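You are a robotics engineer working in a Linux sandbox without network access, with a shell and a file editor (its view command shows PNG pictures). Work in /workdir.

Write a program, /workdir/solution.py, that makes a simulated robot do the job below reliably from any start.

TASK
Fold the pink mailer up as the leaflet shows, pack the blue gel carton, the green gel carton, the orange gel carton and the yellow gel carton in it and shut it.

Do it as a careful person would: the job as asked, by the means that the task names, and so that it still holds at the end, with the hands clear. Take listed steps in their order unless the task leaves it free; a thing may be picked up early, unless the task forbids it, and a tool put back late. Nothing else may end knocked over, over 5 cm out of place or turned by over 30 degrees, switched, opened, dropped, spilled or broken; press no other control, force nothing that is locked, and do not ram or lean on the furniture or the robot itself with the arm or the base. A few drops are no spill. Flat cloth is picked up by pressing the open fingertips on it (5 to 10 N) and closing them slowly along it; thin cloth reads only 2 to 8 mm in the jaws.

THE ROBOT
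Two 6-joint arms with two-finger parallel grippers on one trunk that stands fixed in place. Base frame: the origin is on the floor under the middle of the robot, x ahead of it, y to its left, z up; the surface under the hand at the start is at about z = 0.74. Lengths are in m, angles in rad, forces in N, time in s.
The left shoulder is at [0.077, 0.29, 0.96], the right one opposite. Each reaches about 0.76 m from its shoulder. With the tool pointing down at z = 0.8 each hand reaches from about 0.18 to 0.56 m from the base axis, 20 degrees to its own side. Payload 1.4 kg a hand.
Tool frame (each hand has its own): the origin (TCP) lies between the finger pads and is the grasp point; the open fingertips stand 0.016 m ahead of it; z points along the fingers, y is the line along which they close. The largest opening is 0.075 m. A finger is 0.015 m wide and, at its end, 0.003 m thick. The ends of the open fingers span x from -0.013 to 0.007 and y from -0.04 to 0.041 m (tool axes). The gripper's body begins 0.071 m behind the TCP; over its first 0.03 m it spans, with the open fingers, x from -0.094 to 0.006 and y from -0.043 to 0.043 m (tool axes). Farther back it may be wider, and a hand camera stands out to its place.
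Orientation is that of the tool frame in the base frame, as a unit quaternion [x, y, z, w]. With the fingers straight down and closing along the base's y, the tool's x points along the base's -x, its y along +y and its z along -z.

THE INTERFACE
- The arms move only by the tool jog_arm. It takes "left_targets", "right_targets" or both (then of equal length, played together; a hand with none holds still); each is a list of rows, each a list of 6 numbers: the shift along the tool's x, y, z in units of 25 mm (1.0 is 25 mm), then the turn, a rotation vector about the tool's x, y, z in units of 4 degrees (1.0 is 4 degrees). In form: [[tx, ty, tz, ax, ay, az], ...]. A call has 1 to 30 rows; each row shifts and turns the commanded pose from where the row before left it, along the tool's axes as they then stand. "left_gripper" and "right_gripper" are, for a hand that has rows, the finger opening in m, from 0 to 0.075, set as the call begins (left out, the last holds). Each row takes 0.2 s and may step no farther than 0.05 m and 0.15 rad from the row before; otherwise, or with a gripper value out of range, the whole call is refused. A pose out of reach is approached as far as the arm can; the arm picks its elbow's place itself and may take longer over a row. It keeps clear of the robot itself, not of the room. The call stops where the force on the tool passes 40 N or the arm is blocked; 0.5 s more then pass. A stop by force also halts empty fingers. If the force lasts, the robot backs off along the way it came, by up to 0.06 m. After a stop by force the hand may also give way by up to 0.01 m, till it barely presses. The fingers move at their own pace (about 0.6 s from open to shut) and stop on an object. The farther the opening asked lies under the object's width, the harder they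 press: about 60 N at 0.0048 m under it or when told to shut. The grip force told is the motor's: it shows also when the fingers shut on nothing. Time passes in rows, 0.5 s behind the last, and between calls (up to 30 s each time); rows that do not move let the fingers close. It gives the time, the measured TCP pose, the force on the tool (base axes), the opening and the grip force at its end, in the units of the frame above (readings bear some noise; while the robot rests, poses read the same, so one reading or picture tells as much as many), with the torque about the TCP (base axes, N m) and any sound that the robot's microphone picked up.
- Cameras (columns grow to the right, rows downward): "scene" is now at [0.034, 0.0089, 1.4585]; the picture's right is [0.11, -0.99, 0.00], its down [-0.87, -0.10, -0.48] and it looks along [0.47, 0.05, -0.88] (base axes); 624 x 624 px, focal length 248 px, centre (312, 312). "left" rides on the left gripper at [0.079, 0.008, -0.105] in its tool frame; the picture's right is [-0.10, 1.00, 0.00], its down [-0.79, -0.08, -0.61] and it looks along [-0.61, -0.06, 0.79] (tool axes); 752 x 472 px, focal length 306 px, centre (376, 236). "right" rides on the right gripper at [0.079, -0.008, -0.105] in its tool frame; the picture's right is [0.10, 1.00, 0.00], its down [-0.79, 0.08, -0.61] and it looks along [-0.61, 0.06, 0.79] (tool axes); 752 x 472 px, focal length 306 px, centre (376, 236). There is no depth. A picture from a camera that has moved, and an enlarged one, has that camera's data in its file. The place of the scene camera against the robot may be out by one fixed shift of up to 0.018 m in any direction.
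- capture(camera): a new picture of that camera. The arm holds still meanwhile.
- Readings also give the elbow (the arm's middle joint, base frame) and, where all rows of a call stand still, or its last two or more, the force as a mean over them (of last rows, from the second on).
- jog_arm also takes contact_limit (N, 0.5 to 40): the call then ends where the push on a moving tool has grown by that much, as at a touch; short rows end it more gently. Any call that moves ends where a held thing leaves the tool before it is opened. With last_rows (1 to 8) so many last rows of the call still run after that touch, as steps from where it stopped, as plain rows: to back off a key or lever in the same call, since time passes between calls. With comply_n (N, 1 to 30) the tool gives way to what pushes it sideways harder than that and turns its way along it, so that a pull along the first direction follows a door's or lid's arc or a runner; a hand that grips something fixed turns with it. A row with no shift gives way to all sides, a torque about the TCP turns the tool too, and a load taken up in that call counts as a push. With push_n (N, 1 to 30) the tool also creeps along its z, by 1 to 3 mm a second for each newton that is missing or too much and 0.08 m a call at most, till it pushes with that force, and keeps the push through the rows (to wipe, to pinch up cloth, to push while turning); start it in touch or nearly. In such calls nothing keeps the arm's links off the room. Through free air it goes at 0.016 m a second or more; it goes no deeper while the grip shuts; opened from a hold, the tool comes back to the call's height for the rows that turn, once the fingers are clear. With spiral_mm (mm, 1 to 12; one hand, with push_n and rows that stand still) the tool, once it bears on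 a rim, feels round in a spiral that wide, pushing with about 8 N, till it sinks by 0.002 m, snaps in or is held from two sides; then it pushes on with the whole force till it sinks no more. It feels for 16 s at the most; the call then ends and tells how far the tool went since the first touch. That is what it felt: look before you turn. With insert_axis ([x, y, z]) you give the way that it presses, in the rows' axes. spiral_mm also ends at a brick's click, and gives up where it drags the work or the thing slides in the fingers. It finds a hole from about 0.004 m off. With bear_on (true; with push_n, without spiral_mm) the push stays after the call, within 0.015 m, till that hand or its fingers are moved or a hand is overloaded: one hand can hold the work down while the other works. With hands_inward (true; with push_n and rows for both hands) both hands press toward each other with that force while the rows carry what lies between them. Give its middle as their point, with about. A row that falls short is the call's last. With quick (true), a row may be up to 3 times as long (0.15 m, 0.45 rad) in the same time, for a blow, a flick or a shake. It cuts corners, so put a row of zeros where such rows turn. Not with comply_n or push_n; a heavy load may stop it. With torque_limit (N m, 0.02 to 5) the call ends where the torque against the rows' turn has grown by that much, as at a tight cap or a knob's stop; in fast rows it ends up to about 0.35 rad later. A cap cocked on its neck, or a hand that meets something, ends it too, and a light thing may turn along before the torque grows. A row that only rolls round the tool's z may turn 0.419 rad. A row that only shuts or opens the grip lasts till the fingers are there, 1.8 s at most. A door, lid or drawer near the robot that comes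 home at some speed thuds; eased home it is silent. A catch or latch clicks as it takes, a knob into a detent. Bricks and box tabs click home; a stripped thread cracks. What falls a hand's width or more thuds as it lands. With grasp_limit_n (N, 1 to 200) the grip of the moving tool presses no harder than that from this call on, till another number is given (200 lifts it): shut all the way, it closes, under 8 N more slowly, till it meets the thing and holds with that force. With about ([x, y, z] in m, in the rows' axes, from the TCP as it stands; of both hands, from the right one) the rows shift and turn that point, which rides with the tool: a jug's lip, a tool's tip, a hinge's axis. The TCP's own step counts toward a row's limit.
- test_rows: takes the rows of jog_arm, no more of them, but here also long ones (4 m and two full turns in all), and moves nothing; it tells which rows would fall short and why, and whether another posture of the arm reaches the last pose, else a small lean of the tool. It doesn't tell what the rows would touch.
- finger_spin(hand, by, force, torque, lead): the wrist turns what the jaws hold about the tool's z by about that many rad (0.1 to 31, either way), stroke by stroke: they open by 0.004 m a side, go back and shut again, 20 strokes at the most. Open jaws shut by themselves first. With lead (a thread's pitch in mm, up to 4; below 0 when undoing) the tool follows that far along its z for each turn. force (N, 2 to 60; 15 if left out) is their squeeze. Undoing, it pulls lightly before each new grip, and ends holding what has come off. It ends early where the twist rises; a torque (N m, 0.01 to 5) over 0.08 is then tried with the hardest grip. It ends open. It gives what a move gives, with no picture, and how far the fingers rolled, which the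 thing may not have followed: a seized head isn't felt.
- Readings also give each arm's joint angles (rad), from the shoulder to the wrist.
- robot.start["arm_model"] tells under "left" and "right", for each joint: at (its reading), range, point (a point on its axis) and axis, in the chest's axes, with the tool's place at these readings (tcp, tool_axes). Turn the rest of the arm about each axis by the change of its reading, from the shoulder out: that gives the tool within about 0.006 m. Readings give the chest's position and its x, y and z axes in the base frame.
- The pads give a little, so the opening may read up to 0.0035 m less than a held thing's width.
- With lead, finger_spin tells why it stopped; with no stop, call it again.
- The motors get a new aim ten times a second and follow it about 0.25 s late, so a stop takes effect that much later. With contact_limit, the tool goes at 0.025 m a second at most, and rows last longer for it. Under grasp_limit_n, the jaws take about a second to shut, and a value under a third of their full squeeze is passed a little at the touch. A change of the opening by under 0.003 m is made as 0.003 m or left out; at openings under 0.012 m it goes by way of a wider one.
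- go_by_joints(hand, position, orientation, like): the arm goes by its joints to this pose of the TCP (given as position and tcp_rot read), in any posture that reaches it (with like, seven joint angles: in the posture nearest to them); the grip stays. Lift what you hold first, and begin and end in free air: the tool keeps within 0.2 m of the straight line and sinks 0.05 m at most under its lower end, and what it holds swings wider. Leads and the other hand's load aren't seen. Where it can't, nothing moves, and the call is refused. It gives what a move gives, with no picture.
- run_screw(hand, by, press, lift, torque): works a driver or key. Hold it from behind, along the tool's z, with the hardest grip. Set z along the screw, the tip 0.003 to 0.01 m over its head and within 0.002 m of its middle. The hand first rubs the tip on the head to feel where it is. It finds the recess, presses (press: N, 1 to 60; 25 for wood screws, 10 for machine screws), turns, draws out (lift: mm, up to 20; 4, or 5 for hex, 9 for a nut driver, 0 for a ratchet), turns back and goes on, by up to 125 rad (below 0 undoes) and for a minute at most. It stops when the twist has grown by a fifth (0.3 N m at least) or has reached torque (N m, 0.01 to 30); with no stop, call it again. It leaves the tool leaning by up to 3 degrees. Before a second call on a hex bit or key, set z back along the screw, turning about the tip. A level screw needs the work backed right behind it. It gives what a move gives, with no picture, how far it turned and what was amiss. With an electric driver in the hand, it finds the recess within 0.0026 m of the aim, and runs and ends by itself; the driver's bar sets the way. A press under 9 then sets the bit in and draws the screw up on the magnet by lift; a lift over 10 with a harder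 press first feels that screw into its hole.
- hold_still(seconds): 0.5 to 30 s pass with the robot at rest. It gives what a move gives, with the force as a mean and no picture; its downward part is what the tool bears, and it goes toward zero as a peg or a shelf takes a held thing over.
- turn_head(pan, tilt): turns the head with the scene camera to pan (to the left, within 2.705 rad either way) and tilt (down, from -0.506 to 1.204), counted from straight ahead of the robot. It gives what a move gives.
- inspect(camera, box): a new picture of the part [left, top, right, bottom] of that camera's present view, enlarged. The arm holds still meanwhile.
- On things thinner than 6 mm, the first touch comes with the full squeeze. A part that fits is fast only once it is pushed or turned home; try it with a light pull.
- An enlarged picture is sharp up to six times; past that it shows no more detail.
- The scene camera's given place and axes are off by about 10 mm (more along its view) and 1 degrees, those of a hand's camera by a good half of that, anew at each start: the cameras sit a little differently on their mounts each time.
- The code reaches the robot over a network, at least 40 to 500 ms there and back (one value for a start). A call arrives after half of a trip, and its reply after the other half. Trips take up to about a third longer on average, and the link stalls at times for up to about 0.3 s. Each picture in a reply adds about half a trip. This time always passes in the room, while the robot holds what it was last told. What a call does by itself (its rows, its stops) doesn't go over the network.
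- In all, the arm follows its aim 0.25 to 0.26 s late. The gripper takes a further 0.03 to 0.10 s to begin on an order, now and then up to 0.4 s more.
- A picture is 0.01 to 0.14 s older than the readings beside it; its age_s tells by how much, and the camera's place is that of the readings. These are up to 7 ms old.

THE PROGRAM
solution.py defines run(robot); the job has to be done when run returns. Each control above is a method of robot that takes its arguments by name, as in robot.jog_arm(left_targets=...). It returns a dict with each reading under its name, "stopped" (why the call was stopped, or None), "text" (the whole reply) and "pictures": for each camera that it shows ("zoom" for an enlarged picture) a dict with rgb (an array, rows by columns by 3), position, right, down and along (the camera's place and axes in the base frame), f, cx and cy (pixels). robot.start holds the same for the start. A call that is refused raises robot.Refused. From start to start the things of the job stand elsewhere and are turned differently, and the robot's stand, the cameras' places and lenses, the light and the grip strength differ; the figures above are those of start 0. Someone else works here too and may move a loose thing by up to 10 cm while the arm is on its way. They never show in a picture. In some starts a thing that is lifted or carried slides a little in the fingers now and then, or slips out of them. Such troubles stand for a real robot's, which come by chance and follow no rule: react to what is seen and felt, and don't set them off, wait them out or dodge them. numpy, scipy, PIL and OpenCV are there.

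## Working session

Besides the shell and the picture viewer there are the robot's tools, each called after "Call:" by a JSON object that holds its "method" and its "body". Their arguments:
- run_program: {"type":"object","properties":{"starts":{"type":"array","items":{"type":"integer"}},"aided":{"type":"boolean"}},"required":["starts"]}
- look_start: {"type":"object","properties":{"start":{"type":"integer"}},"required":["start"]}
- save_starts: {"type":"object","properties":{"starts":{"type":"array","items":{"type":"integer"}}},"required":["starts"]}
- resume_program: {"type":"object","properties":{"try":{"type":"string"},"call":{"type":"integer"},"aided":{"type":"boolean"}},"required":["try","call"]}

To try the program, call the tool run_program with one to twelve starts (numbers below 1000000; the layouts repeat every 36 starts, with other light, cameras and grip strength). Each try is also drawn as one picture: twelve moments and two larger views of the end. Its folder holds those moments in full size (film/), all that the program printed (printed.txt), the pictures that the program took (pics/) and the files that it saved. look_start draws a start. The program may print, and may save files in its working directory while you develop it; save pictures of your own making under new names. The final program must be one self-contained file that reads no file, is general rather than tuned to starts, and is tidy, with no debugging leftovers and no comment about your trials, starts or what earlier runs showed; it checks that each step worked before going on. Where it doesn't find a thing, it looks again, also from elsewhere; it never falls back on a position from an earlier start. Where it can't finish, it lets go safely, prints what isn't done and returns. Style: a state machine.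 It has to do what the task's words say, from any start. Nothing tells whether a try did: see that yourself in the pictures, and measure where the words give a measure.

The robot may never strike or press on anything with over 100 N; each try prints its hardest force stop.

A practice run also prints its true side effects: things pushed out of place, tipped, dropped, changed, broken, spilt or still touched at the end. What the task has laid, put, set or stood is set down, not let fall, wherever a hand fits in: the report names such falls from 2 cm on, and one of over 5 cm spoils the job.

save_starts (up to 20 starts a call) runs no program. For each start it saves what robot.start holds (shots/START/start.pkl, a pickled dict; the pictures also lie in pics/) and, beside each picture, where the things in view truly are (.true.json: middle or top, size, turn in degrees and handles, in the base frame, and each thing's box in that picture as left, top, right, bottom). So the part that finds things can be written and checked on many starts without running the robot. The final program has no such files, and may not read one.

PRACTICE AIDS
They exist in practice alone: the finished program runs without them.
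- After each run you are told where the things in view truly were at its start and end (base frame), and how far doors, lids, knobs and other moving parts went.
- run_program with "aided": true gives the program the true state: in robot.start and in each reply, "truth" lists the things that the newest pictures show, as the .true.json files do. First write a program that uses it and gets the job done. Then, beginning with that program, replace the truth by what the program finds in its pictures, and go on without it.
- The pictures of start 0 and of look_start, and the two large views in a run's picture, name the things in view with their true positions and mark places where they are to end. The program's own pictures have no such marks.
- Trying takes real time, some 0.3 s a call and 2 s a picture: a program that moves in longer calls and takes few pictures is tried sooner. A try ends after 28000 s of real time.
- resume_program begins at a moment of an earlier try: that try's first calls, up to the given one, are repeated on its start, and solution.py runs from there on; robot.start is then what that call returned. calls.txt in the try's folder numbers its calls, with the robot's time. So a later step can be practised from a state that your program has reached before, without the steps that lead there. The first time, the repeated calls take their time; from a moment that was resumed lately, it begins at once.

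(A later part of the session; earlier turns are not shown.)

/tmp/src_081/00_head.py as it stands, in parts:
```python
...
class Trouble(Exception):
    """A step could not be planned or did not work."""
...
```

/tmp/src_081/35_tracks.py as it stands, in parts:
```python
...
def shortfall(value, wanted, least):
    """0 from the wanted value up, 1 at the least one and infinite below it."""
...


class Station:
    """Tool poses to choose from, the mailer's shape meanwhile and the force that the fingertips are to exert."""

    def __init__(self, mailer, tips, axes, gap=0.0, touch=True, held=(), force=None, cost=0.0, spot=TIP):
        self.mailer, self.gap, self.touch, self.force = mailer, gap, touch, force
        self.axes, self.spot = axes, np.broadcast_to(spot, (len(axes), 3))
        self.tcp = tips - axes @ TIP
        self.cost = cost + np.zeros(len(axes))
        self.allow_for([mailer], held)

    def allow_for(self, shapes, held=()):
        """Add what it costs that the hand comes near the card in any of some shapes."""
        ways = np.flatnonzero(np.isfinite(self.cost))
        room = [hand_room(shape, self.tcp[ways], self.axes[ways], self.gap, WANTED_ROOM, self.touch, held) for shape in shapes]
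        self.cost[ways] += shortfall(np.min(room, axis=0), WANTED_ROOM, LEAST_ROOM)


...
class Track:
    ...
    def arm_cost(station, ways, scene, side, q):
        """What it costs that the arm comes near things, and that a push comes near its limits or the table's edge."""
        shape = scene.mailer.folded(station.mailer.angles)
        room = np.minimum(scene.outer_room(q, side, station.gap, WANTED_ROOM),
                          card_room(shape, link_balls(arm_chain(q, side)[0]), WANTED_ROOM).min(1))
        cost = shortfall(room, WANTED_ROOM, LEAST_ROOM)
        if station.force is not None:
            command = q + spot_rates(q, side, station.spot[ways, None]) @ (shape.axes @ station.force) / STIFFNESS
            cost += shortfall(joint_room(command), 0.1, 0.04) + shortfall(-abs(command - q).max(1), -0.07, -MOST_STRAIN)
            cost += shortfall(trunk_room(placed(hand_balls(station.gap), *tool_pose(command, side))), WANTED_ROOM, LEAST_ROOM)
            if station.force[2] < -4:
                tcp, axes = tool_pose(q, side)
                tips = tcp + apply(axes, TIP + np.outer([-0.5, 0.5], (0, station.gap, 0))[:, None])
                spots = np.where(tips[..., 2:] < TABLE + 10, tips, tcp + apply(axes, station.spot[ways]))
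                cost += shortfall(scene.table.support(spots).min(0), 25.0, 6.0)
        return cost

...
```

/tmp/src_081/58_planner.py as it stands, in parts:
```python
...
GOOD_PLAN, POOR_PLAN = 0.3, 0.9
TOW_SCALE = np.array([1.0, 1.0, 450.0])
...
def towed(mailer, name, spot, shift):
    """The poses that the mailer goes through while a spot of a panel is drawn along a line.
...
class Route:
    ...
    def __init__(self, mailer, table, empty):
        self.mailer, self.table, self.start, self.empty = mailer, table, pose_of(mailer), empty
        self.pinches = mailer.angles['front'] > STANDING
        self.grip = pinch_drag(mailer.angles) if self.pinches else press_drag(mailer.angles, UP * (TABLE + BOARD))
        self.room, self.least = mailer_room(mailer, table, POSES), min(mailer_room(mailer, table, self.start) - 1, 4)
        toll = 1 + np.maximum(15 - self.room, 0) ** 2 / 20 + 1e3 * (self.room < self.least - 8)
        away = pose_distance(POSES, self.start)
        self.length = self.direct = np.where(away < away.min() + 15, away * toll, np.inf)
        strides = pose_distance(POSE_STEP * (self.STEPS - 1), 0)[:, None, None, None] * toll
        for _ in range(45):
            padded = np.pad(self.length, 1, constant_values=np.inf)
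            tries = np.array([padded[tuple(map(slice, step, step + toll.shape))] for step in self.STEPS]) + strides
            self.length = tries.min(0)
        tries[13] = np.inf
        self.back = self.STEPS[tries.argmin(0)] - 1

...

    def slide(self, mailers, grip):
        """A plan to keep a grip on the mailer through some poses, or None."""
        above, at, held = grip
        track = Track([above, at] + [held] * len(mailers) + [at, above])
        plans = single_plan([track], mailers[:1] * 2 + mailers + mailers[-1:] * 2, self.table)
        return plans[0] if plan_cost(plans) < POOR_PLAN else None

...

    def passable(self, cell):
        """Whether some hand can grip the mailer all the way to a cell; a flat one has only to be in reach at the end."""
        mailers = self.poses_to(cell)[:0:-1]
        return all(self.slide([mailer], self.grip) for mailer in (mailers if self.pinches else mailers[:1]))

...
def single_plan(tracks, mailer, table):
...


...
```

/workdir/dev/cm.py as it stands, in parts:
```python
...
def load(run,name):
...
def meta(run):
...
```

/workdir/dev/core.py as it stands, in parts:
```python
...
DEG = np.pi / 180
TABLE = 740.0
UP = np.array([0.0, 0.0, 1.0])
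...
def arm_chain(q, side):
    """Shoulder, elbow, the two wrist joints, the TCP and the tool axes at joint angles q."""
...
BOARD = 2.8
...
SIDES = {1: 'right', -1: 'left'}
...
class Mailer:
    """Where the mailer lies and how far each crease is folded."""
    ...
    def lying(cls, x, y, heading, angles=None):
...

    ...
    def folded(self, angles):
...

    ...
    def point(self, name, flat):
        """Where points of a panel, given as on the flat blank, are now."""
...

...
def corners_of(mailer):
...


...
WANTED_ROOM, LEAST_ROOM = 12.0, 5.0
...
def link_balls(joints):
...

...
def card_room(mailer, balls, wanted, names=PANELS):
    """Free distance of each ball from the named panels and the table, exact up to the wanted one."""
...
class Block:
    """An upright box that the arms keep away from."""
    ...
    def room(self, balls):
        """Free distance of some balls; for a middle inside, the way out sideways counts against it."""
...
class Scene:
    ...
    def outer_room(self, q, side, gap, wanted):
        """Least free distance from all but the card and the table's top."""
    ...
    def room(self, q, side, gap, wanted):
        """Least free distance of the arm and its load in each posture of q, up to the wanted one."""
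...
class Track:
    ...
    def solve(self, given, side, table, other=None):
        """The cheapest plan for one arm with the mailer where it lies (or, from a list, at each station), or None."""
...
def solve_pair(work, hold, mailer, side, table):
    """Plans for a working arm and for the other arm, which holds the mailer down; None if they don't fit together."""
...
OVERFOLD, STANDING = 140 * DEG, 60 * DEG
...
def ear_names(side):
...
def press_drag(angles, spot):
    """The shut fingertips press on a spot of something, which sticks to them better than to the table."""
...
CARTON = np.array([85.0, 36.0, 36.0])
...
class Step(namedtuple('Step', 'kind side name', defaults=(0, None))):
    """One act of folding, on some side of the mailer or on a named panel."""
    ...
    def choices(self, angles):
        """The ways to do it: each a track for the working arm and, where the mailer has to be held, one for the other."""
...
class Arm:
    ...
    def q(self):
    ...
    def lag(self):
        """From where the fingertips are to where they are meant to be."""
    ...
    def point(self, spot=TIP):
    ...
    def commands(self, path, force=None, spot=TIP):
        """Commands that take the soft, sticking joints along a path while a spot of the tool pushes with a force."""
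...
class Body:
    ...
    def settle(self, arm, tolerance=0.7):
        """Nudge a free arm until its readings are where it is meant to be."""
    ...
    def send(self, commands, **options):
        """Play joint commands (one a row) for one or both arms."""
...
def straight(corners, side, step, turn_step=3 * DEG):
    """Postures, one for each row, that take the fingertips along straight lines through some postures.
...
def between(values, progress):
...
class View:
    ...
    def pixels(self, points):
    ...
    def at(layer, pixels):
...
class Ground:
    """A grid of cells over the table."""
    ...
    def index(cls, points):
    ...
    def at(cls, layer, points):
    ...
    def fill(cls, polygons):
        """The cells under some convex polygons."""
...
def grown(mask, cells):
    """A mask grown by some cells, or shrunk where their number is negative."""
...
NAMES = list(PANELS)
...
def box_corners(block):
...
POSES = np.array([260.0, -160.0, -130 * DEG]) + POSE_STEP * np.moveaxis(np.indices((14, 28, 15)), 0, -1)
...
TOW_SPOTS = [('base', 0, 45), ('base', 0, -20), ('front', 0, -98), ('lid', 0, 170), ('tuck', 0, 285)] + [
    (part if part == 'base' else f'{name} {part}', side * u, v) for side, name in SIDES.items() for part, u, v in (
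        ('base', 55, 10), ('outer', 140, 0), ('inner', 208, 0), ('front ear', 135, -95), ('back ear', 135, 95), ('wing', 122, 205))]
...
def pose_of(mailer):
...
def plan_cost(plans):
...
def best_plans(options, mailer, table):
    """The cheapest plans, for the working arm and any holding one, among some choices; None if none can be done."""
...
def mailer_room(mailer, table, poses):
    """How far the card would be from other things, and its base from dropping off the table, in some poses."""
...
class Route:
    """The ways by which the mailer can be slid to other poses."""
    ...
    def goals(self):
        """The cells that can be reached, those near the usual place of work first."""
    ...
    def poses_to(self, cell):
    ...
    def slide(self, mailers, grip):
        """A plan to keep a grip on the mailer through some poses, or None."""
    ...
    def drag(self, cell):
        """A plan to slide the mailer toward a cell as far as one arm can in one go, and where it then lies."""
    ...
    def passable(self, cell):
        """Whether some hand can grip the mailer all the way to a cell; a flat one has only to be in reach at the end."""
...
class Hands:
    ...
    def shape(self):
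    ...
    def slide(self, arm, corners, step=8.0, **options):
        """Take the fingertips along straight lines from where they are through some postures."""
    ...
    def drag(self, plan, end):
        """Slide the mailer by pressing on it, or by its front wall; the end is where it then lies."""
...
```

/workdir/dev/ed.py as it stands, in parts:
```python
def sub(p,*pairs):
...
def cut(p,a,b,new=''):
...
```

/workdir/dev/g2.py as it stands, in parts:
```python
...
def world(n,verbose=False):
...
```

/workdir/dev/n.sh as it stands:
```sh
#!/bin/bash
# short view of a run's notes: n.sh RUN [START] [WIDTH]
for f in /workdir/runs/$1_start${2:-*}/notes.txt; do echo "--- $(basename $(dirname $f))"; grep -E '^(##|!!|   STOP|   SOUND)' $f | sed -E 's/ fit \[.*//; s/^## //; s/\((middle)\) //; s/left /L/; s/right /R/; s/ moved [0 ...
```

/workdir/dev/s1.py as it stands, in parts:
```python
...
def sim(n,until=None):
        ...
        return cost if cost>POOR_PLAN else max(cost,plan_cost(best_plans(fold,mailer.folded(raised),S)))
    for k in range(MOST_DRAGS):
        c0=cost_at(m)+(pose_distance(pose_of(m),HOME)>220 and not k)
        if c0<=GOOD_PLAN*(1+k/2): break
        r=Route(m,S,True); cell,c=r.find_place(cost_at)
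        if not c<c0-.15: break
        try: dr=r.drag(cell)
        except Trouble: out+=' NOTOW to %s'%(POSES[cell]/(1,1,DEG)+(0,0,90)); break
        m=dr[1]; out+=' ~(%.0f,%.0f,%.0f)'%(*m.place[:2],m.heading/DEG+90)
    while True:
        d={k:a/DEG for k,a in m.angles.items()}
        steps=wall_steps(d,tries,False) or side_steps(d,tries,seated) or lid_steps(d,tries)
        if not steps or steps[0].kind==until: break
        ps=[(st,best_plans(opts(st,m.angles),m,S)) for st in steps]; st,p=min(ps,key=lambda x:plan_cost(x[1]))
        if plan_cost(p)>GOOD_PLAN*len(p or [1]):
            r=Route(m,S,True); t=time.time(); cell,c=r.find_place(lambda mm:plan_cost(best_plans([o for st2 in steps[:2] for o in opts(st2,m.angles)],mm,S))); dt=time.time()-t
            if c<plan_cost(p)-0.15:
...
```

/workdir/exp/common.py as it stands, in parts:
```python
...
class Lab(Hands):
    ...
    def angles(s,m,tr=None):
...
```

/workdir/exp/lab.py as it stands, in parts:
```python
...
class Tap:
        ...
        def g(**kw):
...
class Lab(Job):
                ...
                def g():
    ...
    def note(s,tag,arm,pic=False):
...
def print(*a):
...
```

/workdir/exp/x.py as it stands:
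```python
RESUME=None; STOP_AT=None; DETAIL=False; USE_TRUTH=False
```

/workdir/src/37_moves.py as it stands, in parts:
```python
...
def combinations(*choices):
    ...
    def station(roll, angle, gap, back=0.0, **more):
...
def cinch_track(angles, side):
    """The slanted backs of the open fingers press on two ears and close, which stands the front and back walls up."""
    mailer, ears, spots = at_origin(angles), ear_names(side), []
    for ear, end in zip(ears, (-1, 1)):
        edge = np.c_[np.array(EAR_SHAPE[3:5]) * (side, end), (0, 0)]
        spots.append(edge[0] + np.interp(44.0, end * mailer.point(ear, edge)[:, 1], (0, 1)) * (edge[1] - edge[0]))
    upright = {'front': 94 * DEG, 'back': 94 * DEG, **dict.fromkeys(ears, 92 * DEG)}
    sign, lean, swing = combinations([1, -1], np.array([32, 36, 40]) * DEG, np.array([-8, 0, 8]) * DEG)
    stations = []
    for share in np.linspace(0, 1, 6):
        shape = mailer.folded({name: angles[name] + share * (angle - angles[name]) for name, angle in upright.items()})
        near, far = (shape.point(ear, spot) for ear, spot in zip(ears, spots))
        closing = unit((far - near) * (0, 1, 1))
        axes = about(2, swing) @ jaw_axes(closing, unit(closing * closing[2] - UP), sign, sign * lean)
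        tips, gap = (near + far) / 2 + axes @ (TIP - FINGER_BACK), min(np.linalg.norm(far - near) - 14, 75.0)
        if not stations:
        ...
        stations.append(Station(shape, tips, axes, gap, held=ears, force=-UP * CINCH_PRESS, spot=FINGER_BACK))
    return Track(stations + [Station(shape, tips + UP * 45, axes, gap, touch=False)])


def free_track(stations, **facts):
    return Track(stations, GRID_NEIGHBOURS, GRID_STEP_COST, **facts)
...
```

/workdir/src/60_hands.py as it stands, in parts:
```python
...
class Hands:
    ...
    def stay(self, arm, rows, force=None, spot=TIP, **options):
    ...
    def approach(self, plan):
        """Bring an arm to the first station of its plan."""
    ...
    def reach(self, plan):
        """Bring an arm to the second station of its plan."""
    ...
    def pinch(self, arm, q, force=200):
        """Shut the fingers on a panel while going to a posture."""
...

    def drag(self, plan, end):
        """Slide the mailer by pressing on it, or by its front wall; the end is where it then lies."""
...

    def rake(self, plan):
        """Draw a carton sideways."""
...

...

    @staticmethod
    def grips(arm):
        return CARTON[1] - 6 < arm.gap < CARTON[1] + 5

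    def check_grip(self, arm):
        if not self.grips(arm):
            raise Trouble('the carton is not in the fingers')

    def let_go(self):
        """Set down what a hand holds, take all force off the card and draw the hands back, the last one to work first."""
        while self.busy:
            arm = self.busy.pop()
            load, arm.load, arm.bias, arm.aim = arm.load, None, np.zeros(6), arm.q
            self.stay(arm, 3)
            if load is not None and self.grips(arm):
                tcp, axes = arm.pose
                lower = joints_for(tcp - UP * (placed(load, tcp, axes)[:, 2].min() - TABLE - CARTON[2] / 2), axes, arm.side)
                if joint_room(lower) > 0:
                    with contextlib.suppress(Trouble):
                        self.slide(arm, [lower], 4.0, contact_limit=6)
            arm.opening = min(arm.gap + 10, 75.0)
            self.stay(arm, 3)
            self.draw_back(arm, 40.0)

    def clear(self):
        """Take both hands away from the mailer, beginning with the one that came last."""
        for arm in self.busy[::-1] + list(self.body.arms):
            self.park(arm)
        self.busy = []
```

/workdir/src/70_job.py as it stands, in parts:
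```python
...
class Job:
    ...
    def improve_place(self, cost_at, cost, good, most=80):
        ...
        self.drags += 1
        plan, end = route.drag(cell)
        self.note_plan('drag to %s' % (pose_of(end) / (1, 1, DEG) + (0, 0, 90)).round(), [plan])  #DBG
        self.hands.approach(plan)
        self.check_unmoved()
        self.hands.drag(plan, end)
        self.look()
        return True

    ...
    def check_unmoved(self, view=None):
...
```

```bash
cd /workdir; export OMP_NUM_THREADS=1; bash dev/n.sh 081 50; cat > dev/st.py <<'E'
from g2 import *
import pickle
def state(run,k=-1):
    d=pickle.load(open('/workdir/runs/%s/meta.pkl'%run,'rb')); l=d['looks'][k]
    fs=sorted(glob.glob('/workdir/runs/%s/map*.pkl'%run)); v,_,cs,tray,t=world(fs[-1])
    t.cartons={c:Block(p,CARTON,h) for c,(p,h) in zip(l['colours'],l['cartons'])}
    return Mailer.lying(*l['result']),t,v,l
def draw(v,S,ms,name='a'):
    px=v.pixels(Ground.POINTS); bare,top,h=S.dbg
    im=np.dstack([v.at(v.rgb[:,:,k],px) for k in(2,1,0)])
    im[h>0]=im[h>0]*.4+np.c_[0*h[h>0],255-h[h>0]*.8,h[h>0]*.8]*.6
    im[top^grown(top,-1)]=(255,0,0); t=Ground.fill([box_corners(S.tray)])>0; im[t^grown(t,-1)]=(255,0,255)
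    for m,c in zip(ms,[(0,0,0),(255,255,255),(0,255,255),(0,128,0)]):
        t=Ground.fill(corners_of(m)*(1,1,0)+UP*TABLE)>0; im[t^grown(t,-1)]=c
    cv2.imwrite('/workdir/pics/%s.png'%name,cv2.resize(im[25:265,45:405][::-1,::-1].clip(0,255).astype('u1'),None,fx=2.5,fy=2.5))
E
cat > /tmp/a.py <<'E'
import sys; sys.path.insert(0,'/workdir/dev')
from st import *
m,S,v,l=state('081_start50'); print({k:round(a/DEG) for k,a in m.angles.items()}); draw(v,S,[m])
st=Step('roll first side',-1 if SIDES[-1]=='right' else 1); print(SIDES)
st=Step('roll first side',[k for k in SIDES if SIDES[k]=='right'][0])
ch=st.choices(m.angles)
for w,h in ch: print('work',np.isfinite(w.cost).sum(1),'hold',np.isfinite(h.cost).sum(1))
def cc(mm): 
    return [[round(float(p.cost),2) if p else None for p in (w.solve(mm,s,S),h.solve(mm,-s,S))] for w,h in ch[:1] for s in (1,-1)],plan_cost(best_plans(ch,mm,S))
print(cc(m))
r=Route(m,S,True); g=r.goals(); print(len(g),r.least)
for cell,rem in g[:200:6]:
    p=POSES[cell]; print(p/(1,1,DEG)+(0,0,90),'room %.0f len %.0f'%(r.room[cell],r.length[cell]),cc(Mailer.lying(*p,m.angles)),r.passable(cell))
E
time python3 /tmp/a.py
```

```text
--- 081_start50
c73 drag to [352. 174.  91.] L 0.0 ->  | (340,173,90) moved 12
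c96 drag to [360. 179.  90.] L 0.0 ->  | (357,177,90)
c179 pry front L 0.3 -> F=5 | (357,174,90)
c202 pry front L 0.5 -> F=21 | (357,173,90)
c221 fold front L 0.0 -> F=83 | (360,178,90) moved 5
c237 drag to [300. 180.  10.] L 0.0 ->  | (301,182,10)
c260 pry ear (Lback ear) L 0.2 -> LBE=24 | (301,181,10)
c292 raise back (Lback ear) LR 0.7 -> B=30 LBE=20 | (300,182,11) ERR LBE=-8
c312 drag to [360.  60. -10.] L 0.0 -> B=34 LBE=26 | (358,64,-11) moved 5
c332 fold back (Rback ear) R 0.1 -> B=78 RBE=-0 LBE=7 | (369,67,-12) moved 12
c355 pry side (Linner) L 0.2 -> Li=22 | (369,67,-12)
c374 drag to [340.  80.  10.] L 0.0 ->  | (341,81,10)
c396 pry side (Rinner) R 0.2 -> Ri=18 | (342,79,10)
c440 fold ear (Rfront ear) RL 0.0 -> RFE=86 | (341,79,10)
c486 fold ear (Lfront ear) LR 0.0 -> LFE=89 | (341,79,10)
c531 fold ear (Lback ear) LR 0.0 -> B=72 LBE=90 | (341,79,10)
c573 fold ear (Rback ear) RL 0.0 -> B=68 RBE=90 | (341,79,10)
c624 lift side (right) RL 0.0 -> Ro=48 Ri=24 | (341,79,10)
c643 curl side (right) R 0.0 -> Ro=41 Rt=42 Ri=16 | (337,80,10)
!! Trouble in fold_sides: no way to roll first side (right)
!! Not done: stopped in fold_sides; the mailer is not shut; cartons not packed: blue, green, orange, yellow.
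{'base': 0, 'front': 78, 'back': 68, 'lid': 0, 'tuck': 3, 'right front ear': 86, 'right back ear': 90, 'right outer': 41, 'right top': 42, 'right inner': 16, 'right wing': 4, 'left front ear': 90, 'left back ear': 90, 'left outer': 0, 'left top': 0, 'left inner': 22, 'left wing': 3}
{1: 'right', -1: 'left'}
work [12 12 12 12 12 12 12 12 12 12 12 12 12 12 12 12 12 12] hold [3 3 3 3 3 3 3 3 3]
work [12 12 12 12 12 12 12 12 12 12 12 12 12 12 12 12 12 12] hold [3 3 3 3 3 3 3 3 3]
([[None, None], [None, None]], inf)
2371 4
[380.  40.   0.] room 24 len 70 ([[None, None], [0.01, None]], inf) True
[360.  40.   0.] room 41 len 62 ([[None, None], [0.14, None]], inf) True
[360.  80. -10.] room 43 len 62 ([[None, None], [None, None]], inf) True
[340.  80.  10.] room 21 len 3 ([[None, None], [None, None]], inf) True
[380.  20. -10.] room 56 len 100 ([[None, None], [None, None]], inf) True
[340.  80. -10.] room 62 len 55 ([[None, None], [None, None]], inf) True
[360.  20. -10.] room 54 len 95 ([[None, None], [None, None]], inf) True
[340.  20.   0.] room 42 len 76 ([[None, None], [None, None]], inf) True
[360.  80. -20.] room 64 len 88 ([[None, None], [None, None]], inf) True
[380.   0.   0.] room 45 len 110 ([[None, None], [0.01, None]], inf) True
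[380. 100. -20.] room 41 len 101 ([[None, None], [None, None]], inf) True
[320.  60. -10.] room 50 len 68 ([[None, None], [None, None]], inf) True
[340.  60. -20.] room 62 len 88 ([[None, None], [None, None]], inf) True
[320. 100.  10.] room 41 len 31 ([[None, None], [None, None]], inf) True
[360.  20. -20.] room 50 len 107 ([[None, None], [None, None]], inf) True
[340. 120. -10.] room 63 len 69 ([[None, None], [None, None]], inf) True
[320. 100. -10.] room 67 len 68 ([[None, None], [None, None]], inf) True
[420.  20. -20.] room 43 len 139 ([[None, None], [None, None]], inf) True
[320.  40.  20.] room 33 len 62 ([[None, None], [None, None]], inf) True
[300.  80.  10.] room 49 len 37 ([[None, None], [None, None]], inf) True
[320. 120.   0.] room 62 len 62 ([[None, None], [None, None]], inf) True
[380.  80. -30.] room 67 len 121 ([[None, None], [None, None]], inf) True
[360.   0.  20.] room 20 len 102 ([[None, None], [0.01, None]], inf) True
[360.  60. -30.] room 70 len 120 ([[None, None], [None, None]], inf) True
[380. -20.  10.] room 34 len 120 ([[None, None], [0.01, None]], inf) True
[360. -20.   0.] room 28 len 122 ([[None, None], [None, None]], inf) True
[360. -20.  10.] room 34 len 111 ([[None, None], [0.04, None]], inf) True
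[340. 120. -20.] room 69 len 95 ([[None, None], [None, None]], inf) True
[380. 140.  20.] room 29 len 90 ([[None, None], [0.01, None]], inf) True
[320. 100. -20.] room 49 len 94 ([[None, None], [None, None]], inf) True
[300.  80.  20.] room 32 len 50 ([[None, None], [None, None]], inf) True
[360. 100. -30.] room 70 len 120 ([[None, None], [None, None]], inf) True
[380. 120.  30.] room 25 len 95 ([[None, None], [0.01, None]], inf) True
[320.  80.  30.] room 24 len 62 ([[None, None], [0.01, None]], inf) True
real	0m10.220s
user	0m10.089s
sys	0m0.128s
```

View /workdir/pics/a.png

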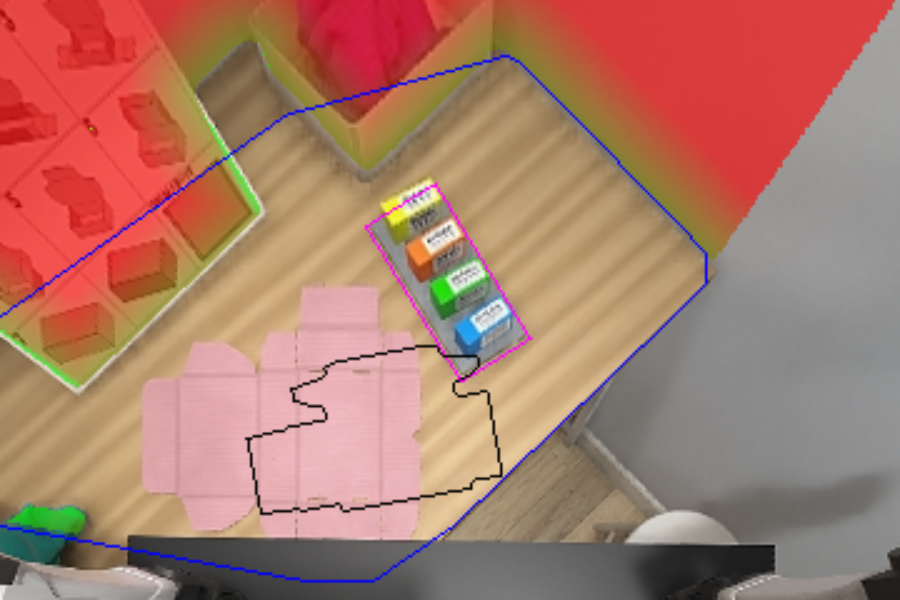

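```bash
cd /workdir; export OMP_NUM_THREADS=1; sed -n '/^ROLL = /,/^def seat_stations/p' src/37_moves.py | head -36; cat > /tmp/a.py <<'E'
import sys; sys.path.insert(0,'/workdir/dev')
from st import *
m,S,v,l=state('081_start50')
st=Step('roll first side',1)
for ch in ({},{'right outer':43},{'right outer':45},{'right top':45},{'right inner':20},{'right wing':0},{'tuck':0},{'back':70},{'left inner':18},{'right front ear':89},{'front':77}):
    A={**m.angles,**{k:a*DEG for k,a in ch.items()}}; c=st.choices(A); w,h=c[0]
    print(ch,[int(np.isfinite(s.cost).sum()) for s in w.stations],np.isfinite(w.cost[0]).sum(),[int(np.isfinite(s.cost).sum()) for s in h.stations],plan_cost(best_plans(c,Mailer.lying(380,60,-90*DEG,A),S)))
w,h=st.choices(m.angles)[0]
sign,lean,along=combinations([1,-1],np.arange(-40,41,8),[-30.0,-20.0,-10.0,0.0,10.0])
ok=np.isfinite(w.cost[0]); print(np.c_[sign,lean,along][ok].tolist())
E
time python3 /tmp/a.py
```

```text
ROLL = [(58, 53, 15, 34, 0.7, 54), (70, 55, 16, 34, 1.1, 53), (79, 53, 16, 34, 0.8, 50), (88, 51, 15, 34, 0.7, 45),
        (90, 64, 21, 34, 2.6, 37), (90, 76, 28, 34, 4.2, 28), (90, 86, 36, 35, 5.0, 17), (90, 88, 52, 42, 4.0, 6),
        (90, 88, 62, 48, 3.4, 0), (90, 86, 76, 50, 3.4, 0)]
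CURL_DEPTH, SEAT_LEVER = 6.5, 30.0


def lift_track(angles, side, steepness):
    """The shut fingers go under a side flap and stand its outer wall up."""
    names = flap_names(side)
    mailer, inner, (upright, along, cost) = at_origin(angles), names[2], flap_ways(side)
    panel, edge, stations = PANELS[inner], 61 * np.cos(angles[inner]), []
    axes = turn(-steepness * LIFT[0][-1] * DEG * panel.axis) @ upright
    for out, height in ((edge + 26, 24), (edge + 14, 4), (edge - 8, 2.5)):
        tips = panel_spot(inner, out, along) + UP * (TABLE + height + tip_reach(axes, UP))
        stations.append(Station(mailer, tips, axes, touch=height < 20, held=names if out < edge else [], cost=cost))
    for *folds, out, push, tilt in LIFT:
        shape, axes = flap_shape(mailer, side, folds), turn(-steepness * tilt * DEG * panel.axis) @ upright
        tips = under(shape, inner, out, along, axes)
        stations.append(Station(shape, tips, axes, held=names, force=push * shape.way(inner, UP)))
    return Track(stations + [Station(shape, tips + 20 * panel.outward - 20 * axes[:, :, 2], axes, touch=False)])


def curl_track(angles, side, last):
    """The fingers take a raised side flap down to its top strip, so that only the strip's outer crease can give."""
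    names = outer, top, inner = flap_names(side)
    mailer, panel = at_origin(angles), PANELS[inner]
    sign, slant, along = combinations([1, -1], np.arange(-32, 33, 8) * DEG, [-40.0, -20.0, 0.0, 20.0, 40.0])
    grip = jaw_axes(UP, -panel.outward, sign, slant)

    def pinch(shape, back=0.0):
        axes = shape.frames[inner][1] @ grip
        return shape.point(inner, panel_spot(inner, 5.5 * abs(np.sin(slant)) - CURL_DEPTH, along)) - back * axes[:, :, 2], axes

    stations = [Station(mailer, *pinch(mailer, 90.0), 28.0, touch=False, cost=4 * slant ** 2),
                Station(mailer, *pinch(mailer), 28.0, held=names)]
    folds = fold_angles(angles[top] + angles[inner] - 8 * DEG, last)
{} [110, 110, 110, 83, 72, 67, 67, 46, 31, 22, 17, 15, 15, 14, 17, 12, 17, 35] 12 [18, 18, 18, 18, 18, 18, 18, 11, 3] inf
{'right outer': 43} [110, 110, 110, 83, 72, 67, 67, 46, 31, 22, 17, 15, 15, 14, 17, 12, 17, 35] 12 [18, 18, 18, 18, 18, 18, 18, 11, 3] inf
{'right outer': 45} [110, 110, 109, 83, 72, 67, 67, 46, 31, 22, 17, 15, 15, 14, 17, 12, 17, 35] 12 [18, 18, 18, 18, 18, 18, 18, 11, 3] inf
{'right top': 45} [110, 110, 110, 83, 72, 67, 67, 46, 31, 22, 17, 15, 15, 14, 17, 12, 17, 35] 12 [18, 18, 18, 18, 18, 18, 18, 11, 3] inf
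{'right inner': 20} [110, 110, 110, 83, 72, 66, 67, 46, 31, 22, 17, 15, 15, 14, 17, 12, 17, 35] 12 [18, 18, 18, 18, 18, 18, 18, 11, 3] inf
{'right wing': 0} [110, 110, 110, 85, 75, 70, 66, 45, 32, 22, 17, 15, 15, 14, 17, 12, 17, 35] 12 [18, 18, 18, 18, 18, 18, 18, 11, 3] inf
{'tuck': 0} [110, 110, 110, 83, 72, 67, 67, 46, 31, 22, 17, 15, 15, 14, 17, 12, 17, 36] 12 [18, 18, 18, 18, 18, 18, 18, 11, 5] 0.4950477694699804
{'back': 70} [110, 110, 110, 83, 72, 67, 67, 46, 31, 22, 17, 15, 15, 14, 17, 12, 17, 35] 12 [18, 18, 18, 18, 18, 18, 18, 12, 8] 0.3443499398080029
{'left inner': 18} [110, 110, 110, 83, 72, 67, 67, 46, 31, 22, 17, 15, 15, 14, 17, 12, 17, 35] 12 [18, 18, 18, 18, 18, 18, 18, 11, 3] inf
{'right front ear': 89} [110, 110, 110, 83, 72, 67, 67, 46, 31, 22, 17, 15, 15, 14, 17, 12, 17, 35] 12 [18, 18, 18, 18, 18, 18, 18, 11, 3] inf
{'front': 77} [110, 110, 110, 83, 72, 67, 67, 46, 31, 22, 17, 15, 15, 14, 17, 12, 17, 35] 12 [18, 18, 18, 18, 18, 18, 18, 11, 3] inf
[[-1.0, 8.0, -30.0], [-1.0, 16.0, -30.0], [-1.0, 16.0, -20.0], [-1.0, 16.0, -10.0], [-1.0, 24.0, -20.0], [-1.0, 24.0, -10.0], [-1.0, 24.0, 0.0], [-1.0, 32.0, -10.0], [-1.0, 32.0, 0.0], [-1.0, 32.0, 10.0], [-1.0, 40.0, 0.0], [-1.0, 40.0, 10.0]]
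real	0m2.612s
user	0m2.517s
sys	0m0.092s
```

```bash
cd /workdir; export OMP_NUM_THREADS=1; python3 - <<'E'
import sys; sys.path.insert(0,'dev')
from ed import *
sub('src/37_moves.py','''    return Track(stations + [Station(shape, tips + UP * 45, axes, gap, touch=False)])


def free_track''','''    return Track(stations + [Station(shape.folded({'back': 91 * DEG}), tips + (0, -5, 45), axes, gap, touch=False)])


def free_track''')
sub('src/35_tracks.py','''class Station:
''','''def card_cost(room):
    """What it costs to come near the card; with less than the least room only as a last resort."""
    return np.where(room < LEAST_ROOM, 25 + shortfall(room, LEAST_ROOM, 1.0), shortfall(room, WANTED_ROOM, LEAST_ROOM))


class Station:
''','''shortfall(np.min(room, axis=0), WANTED_ROOM, LEAST_ROOM)''','''card_cost(np.min(room, axis=0))''',
'''        room = np.minimum(scene.outer_room(q, side, station.gap, WANTED_ROOM),
                          card_room(shape, link_balls(arm_chain(q, side)[0]), WANTED_ROOM).min(1))
        cost = shortfall(room, WANTED_ROOM, LEAST_ROOM)
''','''        cost = np.maximum(shortfall(scene.outer_room(q, side, station.gap, WANTED_ROOM), WANTED_ROOM, LEAST_ROOM),
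                          card_cost(card_room(shape, link_balls(arm_chain(q, side)[0]), WANTED_ROOM).min(1)))
''')
E
python3 build.py exp/lab.py exp/x.py; time python3 /tmp/a.py
```

```text
{} [110, 110, 110, 87, 76, 71, 67, 55, 38, 25, 20, 19, 17, 17, 19, 17, 19, 43] 15 [18, 18, 18, 18, 18, 18, 18, 15, 18] 0.2538679532058555
{'right outer': 43} [110, 110, 110, 87, 76, 71, 67, 55, 38, 25, 20, 19, 17, 17, 19, 17, 19, 43] 15 [18, 18, 18, 18, 18, 18, 18, 15, 18] 0.2538679532058555
{'right outer': 45} [110, 110, 110, 87, 76, 71, 67, 55, 38, 25, 20, 19, 17, 17, 19, 17, 19, 43] 15 [18, 18, 18, 18, 18, 18, 18, 15, 18] 0.2538679532058555
{'right top': 45} [110, 110, 110, 87, 76, 71, 67, 55, 38, 25, 20, 19, 17, 17, 19, 17, 19, 43] 15 [18, 18, 18, 18, 18, 18, 18, 15, 18] 0.2538679532058555
{'right inner': 20} [110, 110, 110, 85, 75, 70, 67, 55, 38, 25, 20, 19, 17, 17, 19, 17, 19, 43] 15 [18, 18, 18, 18, 18, 18, 18, 15, 18] 0.2538679532058555
{'right wing': 0} [110, 110, 110, 88, 78, 73, 70, 56, 40, 27, 20, 19, 17, 17, 19, 17, 19, 43] 17 [18, 18, 18, 18, 18, 18, 18, 15, 18] 0.2538679532058555
{'tuck': 0} [110, 110, 110, 87, 76, 71, 67, 55, 38, 25, 20, 19, 17, 17, 19, 17, 19, 40] 15 [18, 18, 18, 18, 18, 18, 18, 15, 18] 0.2538679532058555
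{'back': 70} [110, 110, 110, 87, 76, 71, 67, 55, 38, 25, 20, 19, 17, 17, 19, 17, 19, 43] 15 [18, 18, 18, 18, 18, 18, 18, 15, 18] 0.2332626308183721
{'left inner': 18} [110, 110, 110, 87, 76, 71, 67, 55, 38, 25, 20, 19, 17, 17, 19, 17, 19, 43] 15 [18, 18, 18, 18, 18, 18, 18, 15, 18] 0.2538679532058555
{'right front ear': 89} [110, 110, 110, 87, 76, 71, 67, 55, 38, 25, 20, 19, 17, 17, 19, 17, 19, 43] 15 [18, 18, 18, 18, 18, 18, 18, 15, 18] 0.2538679532058555
{'front': 77} [110, 110, 110, 87, 76, 71, 67, 55, 38, 25, 20, 19, 17, 17, 19, 17, 19, 43] 15 [18, 18, 18, 18, 18, 18, 18, 15, 18] 0.254159976228825
[[-1.0, 8.0, -30.0], [-1.0, 16.0, -30.0], [-1.0, 16.0, -20.0], [-1.0, 16.0, -10.0], [-1.0, 24.0, -30.0], [-1.0, 24.0, -20.0], [-1.0, 24.0, -10.0], [-1.0, 24.0, 0.0], [-1.0, 32.0, -20.0], [-1.0, 32.0, -10.0], [-1.0, 32.0, 0.0], [-1.0, 32.0, 10.0], [-1.0, 40.0, -10.0], [-1.0, 40.0, 0.0], [-1.0, 40.0, 10.0]]
real	0m3.328s
user	0m3.245s
sys	0m0.084s
```

```bash
cd /workdir; export OMP_NUM_THREADS=1; cat > /tmp/a.py <<'E'
import sys; sys.path.insert(0,'/workdir/dev')
from s1 import *
from st import draw
v,m,cs,tray,S=world('/workdir/runs/081_start63/map1.pkl')
cell=tuple(np.argwhere((abs(POSES-(340,220,10*DEG))<1e-3).all(-1))[0])
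f=lambda p:'(%.0f,%.0f,%.0f)'%(p[0],p[1],p[2]/DEG+90)
for k in range(3):
    r=Route(m,S,True); ms=r.poses_to(cell); print(r.least,' '.join(f(pose_of(x))+'%.0f'%mailer_room(m,S,pose_of(x)) for x in ms[::2]))
    if k==0: draw(v,S,ms[::len(ms)//4][1:])
    for name,u,vv in TOW_SPOTS:
        spot=m.point(name,(u,vv,BOARD/2)); p=r.slide([m],press_drag(m.angles,(spot-m.place*(1,1,0))@m.axes)); print(name,spot[:2].round(),p and round(p.cost,1),end='; ')
    try: m=r.drag(cell)[1]
    except Trouble: print('NOTOW')
    print()
E
time python3 /tmp/a.py
```

```text
-4.283081 (334,214,6)-3 (316,222,11)7 (298,231,15)6 (280,240,20)10 (283,237,29)10 (286,234,37)5 (289,231,46)2 (291,229,54)-0 (294,226,63)11 (297,223,71)17 (300,220,80)18 (313,220,87)28 (327,220,93)43 (340,220,100)50
base [379. 219.] 0.0; base [314. 211.] 0.0; front [237. 203.] 0.0; lid [503. 233.] 0.0; tuck [617. 246.] 0.0; base [350. 160.] 0.0; right outer [350.  75.] 0.0; right inner [358.   7.] 0.0; right front ear [255.  69.] 0.0; right back ear [444.  90.] 0.0; right wing [552. 116.] 0.0; base [338. 269.] 0.0; left outer [318. 353.] 0.0; left inner [311. 420.] 0.0; left front ear [225. 337.] 0.0; left back ear [413. 358.] 0.0; left wing [524. 358.] 0.0; 
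4 (293,231,15)12 (280,240,20)10 (280,240,29)14 (280,240,38)11 (280,240,47)6 (280,240,56)4 (285,238,64)8 (296,235,71)9 (307,231,78)9 (318,227,85)17 (329,224,93)35 (340,220,100)50
base [337. 243.] 0.0; base [274. 226.] 0.0; front [199. 206.] None; lid [457. 276.] 0.0; tuck [568. 306.] 0.0; base [317. 181.] 0.0; right outer [330.  96.] 0.0; right inner [347.  31.] 0.0; right front ear [237.  76.] 0.0; right back ear [420. 126.] 0.0; right wing [523. 167.] 0.0; base [289. 287.] 0.0; left outer [257. 367.] 0.0; left inner [239. 432.] 0.0; left front ear [166. 337.] None; left back ear [350. 386.] 0.0; left wing [459. 403.] 0.0; 
3.0 (256,238,23)4 (263,238,30)4 (270,239,38)4 (277,240,46)4 (285,238,54)8 (294,235,62)8 (303,232,69)4 (312,229,77)6 (322,226,85)11 (331,223,92)32 (340,220,100)50
base [298. 255.] 0.0; base [238. 230.] 0.0; front [166. 200.] None; lid [413. 303.] 0.0; tuck [520. 347.] 0.0; base [287. 191.] 0.0; right outer [310. 108.] 0.0; right inner [336.  46.] 0.0; right front ear [221.  76.] 0.0; right back ear [396. 149.] 0.0; right wing [493. 204.] 0.0; base [245. 292.] 0.0; left outer [203. 367.] None; left inner [177. 430.] None; left front ear [117. 326.] None; left back ear [292. 399.] 0.0; left wing [399. 429.] 0.0; NOTOW

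real	0m5.809s
user	0m5.693s
sys	0m0.116s
```

View /workdir/pics/a.png

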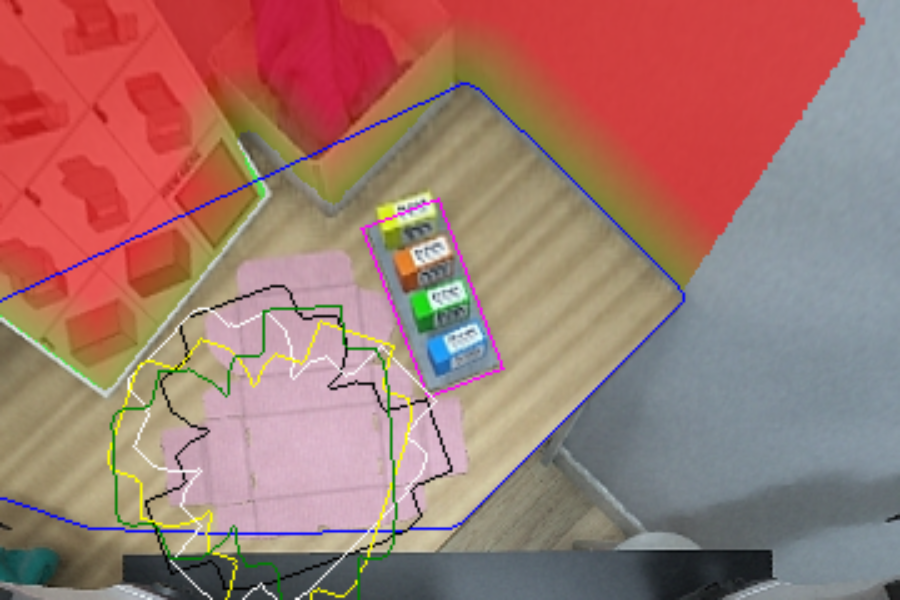

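```bash
cd /workdir; export OMP_NUM_THREADS=1; grep -n "^import\|^from" src/00_head.py; python3 - <<'E'
import sys; sys.path.insert(0,'dev')
from ed import *
cut('src/58_planner.py','    def slide(self, mailers, grip):','    def passable(self, cell):','''    @staticmethod
    def keeping(grip, mailers):
        """The track that keeps a grip on the mailer through some poses, and the mailer at each of its stations."""
        above, at, held = grip
        return Track([above, at] + [held] * len(mailers) + [at, above]), mailers[:1] * 2 + mailers + mailers[-1:] * 2

    def slide(self, mailers, grip):
        """Plans, for one hand, to keep a grip on the mailer through some poses; or None."""
        track, mailers = self.keeping(grip, mailers)
        plans = single_plan([track], mailers, self.table)
        return plans if plan_cost(plans) < POOR_PLAN else None

    def flat_spots(self):
        """The spots at which the card may be pressed on the table, each with its panel's name and the grip for that."""
        mailer = self.mailer
        for name, u, v in TOW_SPOTS:
            spot = mailer.point(name, (u, v, BOARD / 2))
            if abs(corners_of(mailer)[NAMES.index(name), :, 2] - TABLE).max() < 4:
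                yield spot, name, press_drag(mailer.angles, (spot - mailer.place * (1, 1, 0)) @ mailer.axes)

    def tow(self, goal):
        """Plans to draw the mailer by one pressed spot as near to a pose as can be, and where it then lies; or None."""
        mailer, options = self.mailer, []
        for spot, name, grip in self.spots:
            fit = least_squares(lambda shift: (towed(mailer, name, spot, shift)[-1] - goal) * TOW_SCALE, (0, 0), bounds=(-170, 170))
            poses = towed(mailer, name, spot, fit.x)
            if mailer_room(mailer, self.table, poses).min() >= self.least - 2:
                options.append((np.linalg.norm(fit.fun) + 0.1 * np.linalg.norm(fit.x), grip, fit.x, poses[-1]))
        for left, grip, shift, end in sorted(options, key=lambda option: option[0]):
            if left < 0.75 * np.linalg.norm((goal - self.start) * TOW_SCALE):
                line = [Mailer.lying(*(self.start + (*part, 0)), mailer.angles) for part in np.linspace(0 * shift, shift, 6)]
                plans = self.slide(line, grip)
                if plans:
                    return plans, Mailer.lying(*end, mailer.angles)
        return None

    def steer(self, mailers):
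        """Plans for both hands to take the mailer through some poses by two pressed spots, and where it then lies; or None."""
        options = {side: [] for side in SIDES}
        for spot, _, grip in self.spots:
            track, poses = self.keeping(grip, mailers)
            for side in SIDES:
                plan = track.solve(poses, side, self.table)
                options[side] += [(spot, plan)] if plan else []
        pairs = [(left.cost + right.cost + abs(np.linalg.norm(first - second) - 280) / 1000, left.track, right.track)
                 for first, left in options[1] for second, right in options[-1] if np.linalg.norm(first - second) > 170]
        for _, left, right in sorted(pairs, key=lambda pair: pair[0])[:12]:
            plans = solve_pair(left, right, poses, 1, self.table)
            if plan_cost(plans) < POOR_PLAN:
                return plans, mailers[-1]
        return None

    def drag(self, cell):
        """Plans to slide the mailer toward a cell as far as can be done in one go, and where it then lies."""
        mailers = self.poses_to(cell)
        counts = np.unique(np.ceil(np.linspace(0, len(mailers), 7)[1:]).astype(int).clip(2))[::-1]
        for count in counts if self.pinches else ():
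            plans = self.slide(mailers[:count], self.grip)
            if plans:
                return plans, mailers[count - 1]
        for count in counts if self.spots else ():
            found = self.tow(pose_of(mailers[count - 1])) or self.steer(mailers[:count])
            if found:
                return found
        raise Trouble('no way to slide the mailer')

''')
sub('src/58_planner.py','''        self.mailer, self.table, self.start, self.empty = mailer, table, pose_of(mailer), empty
        self.pinches = mailer.angles['front'] > STANDING
''','''        self.mailer, self.table, self.start = mailer, table, pose_of(mailer)
        self.pinches, self.spots = mailer.angles['front'] > STANDING, list(self.flat_spots()) if empty else []
''')
cut('src/60_hands.py','    def drag(self, plan, end):','    def rake(self, plan):','''    def drag(self, plans, end):
        """Slide the mailer by its front wall or by pressing on it; the end is where it then lies."""
        arms = [self.reach(plan) for plan in plans]
        if plans[0].track.stations[2].force is None:
            self.pinch(arms[0], plans[0].q[2])
            self.slide(arms[0], plans[0].q[3:-2], 6.0)
            self.body.settle(arms[0])
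        else:
            self.tow(dict(zip(arms, plans)))
        self.mailer = end
        for arm, plan in zip(arms, plans):
            arm.opening = plan.track.stations[-1].gap
            self.stay(arm, 2)
            self.note('dragged', arm)  #DBG
            self.slide(arm, plan.q[-1:])

    def tow(self, plans):
        """Press on the card with one hand or both, and draw it along till it is there or sticks."""
        pushes = {arm: plan.track.stations[2].force for arm, plan in plans.items()}
        for arm, plan in plans.items():
            self.slide(arm, plan.q[2:3], 4.0)
            self.stay(arm, 3, np.outer([0.4, 0.8, 1], pushes[arm]))
        progress = max((straight(plan.q[2:-2], plan.side, 6.0)[1] for plan in plans.values()), key=len)
        for part in np.array_split(progress, 1 + len(progress) // 7) + [progress[-1:]] * 6:
            self.body.send({arm: arm.commands(between(plan.q[2:-2], part), pushes[arm]) for arm, plan in plans.items()})
            pushes = {arm: np.r_[np.clip(push + 0.15 * arm.lag, -5, 5)[:2], push[2]] for arm, push in pushes.items()}
            behind = max(np.linalg.norm(arm.lag[:2]) for arm in plans)
            if behind > 25 or behind < 2.5 and part[-1] == progress[-1]:
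                break
        for arm, push in pushes.items():
            self.note('pushed', arm)  #DBG
            self.stay(arm, 3, np.outer([0.6, 0.3, 0], push))

''')
sub('src/70_job.py','''        plan, end = route.drag(cell)
''','''        plans, end = route.drag(cell)
''','''.round(), [plan])  #DBG
        self.hands.approach(plan)
        self.check_unmoved()
        self.hands.drag(plan, end)
''','''.round(), plans)  #DBG
        self.hands.approach(plans[0])
        self.check_unmoved()
        self.hands.drag(plans, end)
''')
sub('dev/s1.py',"m=dr[1]; out+=' ~(%.0f,%.0f,%.0f)'%(*m.place[:2],m.heading/DEG+90)","m=dr[1]; out+=' %s(%.0f,%.0f,%.0f)'%('~'*len(dr[0]),*m.place[:2],m.heading/DEG+90)")
E
grep -h "pushed" runs/08*/notes.txt runs/079*/notes.txt | cut -c1-60 | head -40
python3 build.py exp/lab.py exp/x.py; cat > /tmp/a.py <<'E'
import sys; sys.path.insert(0,'/workdir/dev')
from s1 import *
import s1
W=world
s1.world=lambda n:W('/workdir/runs/081_start63/map1.pkl')
sim(63)
E
python3 /tmp/a.py
```

```text
5:import contextlib
6:import copy
7:import re
8:from collections import Counter, defaultdict, namedtuple
9:from itertools import islice
11:import cv2
12:import numpy as np
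13:from scipy.ndimage import gaussian_filter1d, minimum_filter1d
14:from scipy.optimize import least_squares
15:from scipy.spatial.distance import cdist
16:from scipy.spatial.transform import Rotation
 pushed  l c71 gap 0.0 lag 0 1 -0 rot 0 -0 0 F -0 -3 -7 |  |
 pushed  l c96 gap 0.0 lag 3 1 -1 rot -0 -1 -0 F -2 2 -8 |  
 pushed  r c200 gap 0.0 lag 1 1 -0 rot 1 0 -0 F -3 -3 -8 |  
 pushed  l c218 gap 0.0 lag 1 -0 1 rot 0 -0 -0 F 1 4 -8 |  |
 pushed  l c239 gap 0.0 lag 2 2 3 rot 0 -0 -0 F 2 4 -10 |  |
 pushed  r c284 gap 0.0 lag 2 4 -2 rot 0 -1 -0 F -0 -2 -8 | 
 pushed  l c70 gap 0.0 lag -1 -0 -2 rot -0 0 0 F -3 2 -7 |  
 pushed  l c90 gap 0.0 lag -0 0 -1 rot -0 -0 -0 F -4 2 -6 | 
 pushed  r c194 gap 0.0 lag -0 -0 -0 rot -0 -0 -0 F -2 -3 -1
 pushed  r c215 gap 0.0 lag 1 -1 -1 rot -1 0 0 F 4 2 -9 |  |
 pushed  r c263 gap 0.0 lag -2 0 0 rot 0 0 0 F -1 -1 -9 | F=
 pushed  l c66 gap 0.0 lag 1 -0 1 rot 0 -1 -0 F 3 0 -7 |  | 
 pushed  l c67 gap 0.0 lag -1 -2 3 rot -0 0 -0 F 0 -4 -9 |  
 pushed  l c94 gap 0.0 lag 1 3 1 rot 0 -0 -0 F -0 1 -9 |  | 
 pushed  l c118 gap 0.0 lag -1 5 3 rot 1 -0 0 F 0 0 -10 |  |
 pushed  l c72 gap 0.0 lag -1 -2 1 rot -1 1 0 F 1 -3 -9 |  |
 pushed  l c91 gap 0.0 lag -1 0 1 rot -0 -0 0 F 2 -3 -7 |  |
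 pushed  l c196 gap 0.0 lag 1 -2 0 rot -0 0 -0 F 1 4 -9 |  |
 pushed  l c71 gap 0.0 lag -1 0 -0 rot 0 0 0 F -2 3 -8 |  | 
 pushed  l c74 gap 0.0 lag 3 4 1 rot 1 -0 -1 F -1 -1 -10 |  
 pushed  l c68 gap 0.0 lag -0 -1 -0 rot -0 0 0 F -3 2 -8 W 8
 pushed  l c68 gap 0.0 lag 1 1 2 rot 0 -0 0 F 4 1 -7 W 18 1 
 pushed  l c91 gap 0.0 lag -2 1 1 rot -1 1 -0 F 5 2 -9 W 12 
 pushed  l c74 gap 0.0 lag -1 -1 -1 rot -0 0 0 F -3 3 -9 W 1
 pushed  l c150 gap 0.0 lag 1 0 -0 rot 0 -0 0 F -4 -0 -10 W 
 pushed  l c195 gap 0.0 lag 3 1 0 rot -0 -1 0 F -0 2 -8 W 9 
 pushed  r c80 gap 0.0 lag 3 5 -2 rot 1 -1 -0 F 2 -1 -8 W 1 
 pushed  l c110 gap 0.0 lag 31 -92 -1 rot -17 -3 -3 F -5 18 
 pushed  l c70 gap 0.0 lag -2 1 -5 rot -0 1 0 F -3 1 -6 W 12
 pushed  l c69 gap 0.0 lag 1 1 1 rot 0 -1 0 F 2 4 -7 W 18 0 
 pushed  l c92 gap 0.0 lag -1 0 1 rot 0 -0 0 F -4 1 -9 W 9 2
 pushed  l c118 gap 0.0 lag 3 -0 0 rot -0 -1 -0 F -1 1 -9 W 
 pushed  l c223 gap 0.0 lag 7 -3 0 rot -0 -1 1 F 1 -2 -9 W 1
 pushed  l c71 gap 0.0 lag 1 2 6 rot -0 -0 0 F 1 4 -10 W 15 
 pushed  l c71 gap 0.0 lag -0 -2 -3 rot -1 -0 0 F -1 3 -4 W 
63 (334,214,6) ~~(340,220,100) pF fF pEr[0.5] FAIL raise back (right back ear) cpu 18
```

```bash
cd /workdir; export OMP_NUM_THREADS=1; sed -i 's/behind > 25 or/behind > 32 or/' src/60_hands.py; cat > /tmp/a.py <<'E'
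import sys; sys.path.insert(0,'/workdir/dev')
from s1 import *
from st import draw
v,m,cs,tray,S=world('/workdir/runs/081_start63/map1.pkl')
A={**m.angles,'front':82*DEG}; m=Mailer.lying(340,220,10*DEG,A)
ears=[(s,ear_names(s)[1]) for s in SIDES]
ch={}
for e in ears:
    ch['pry '+e[1][0]]=(A,Step('pry ear',*e).choices(A)); B={**A,e[1]:24*DEG}; ch['raise '+e[1][0]]=(B,Step('raise back',*e).choices(B))
r=Route(m,S,True); g=r.goals(); print(len(g),r.least,list(ch))
for cell,rem in g:
    p=POSES[cell]; c=[round(float(plan_cost(best_plans(o,Mailer.lying(*p,a),S))),1) for a,o in ch.values()]
    if min(c[1],c[3])<9: print(p/(1,1,DEG)+(0,0,90),'room %.0f len %.0f'%(r.room[cell],r.length[cell]),c,r.passable(cell))
E
time python3 /tmp/a.py
```

```text
45 4 ['pry r', 'raise r', 'pry l', 'raise l']
real	0m19.260s
user	0m19.096s
sys	0m0.160s
```

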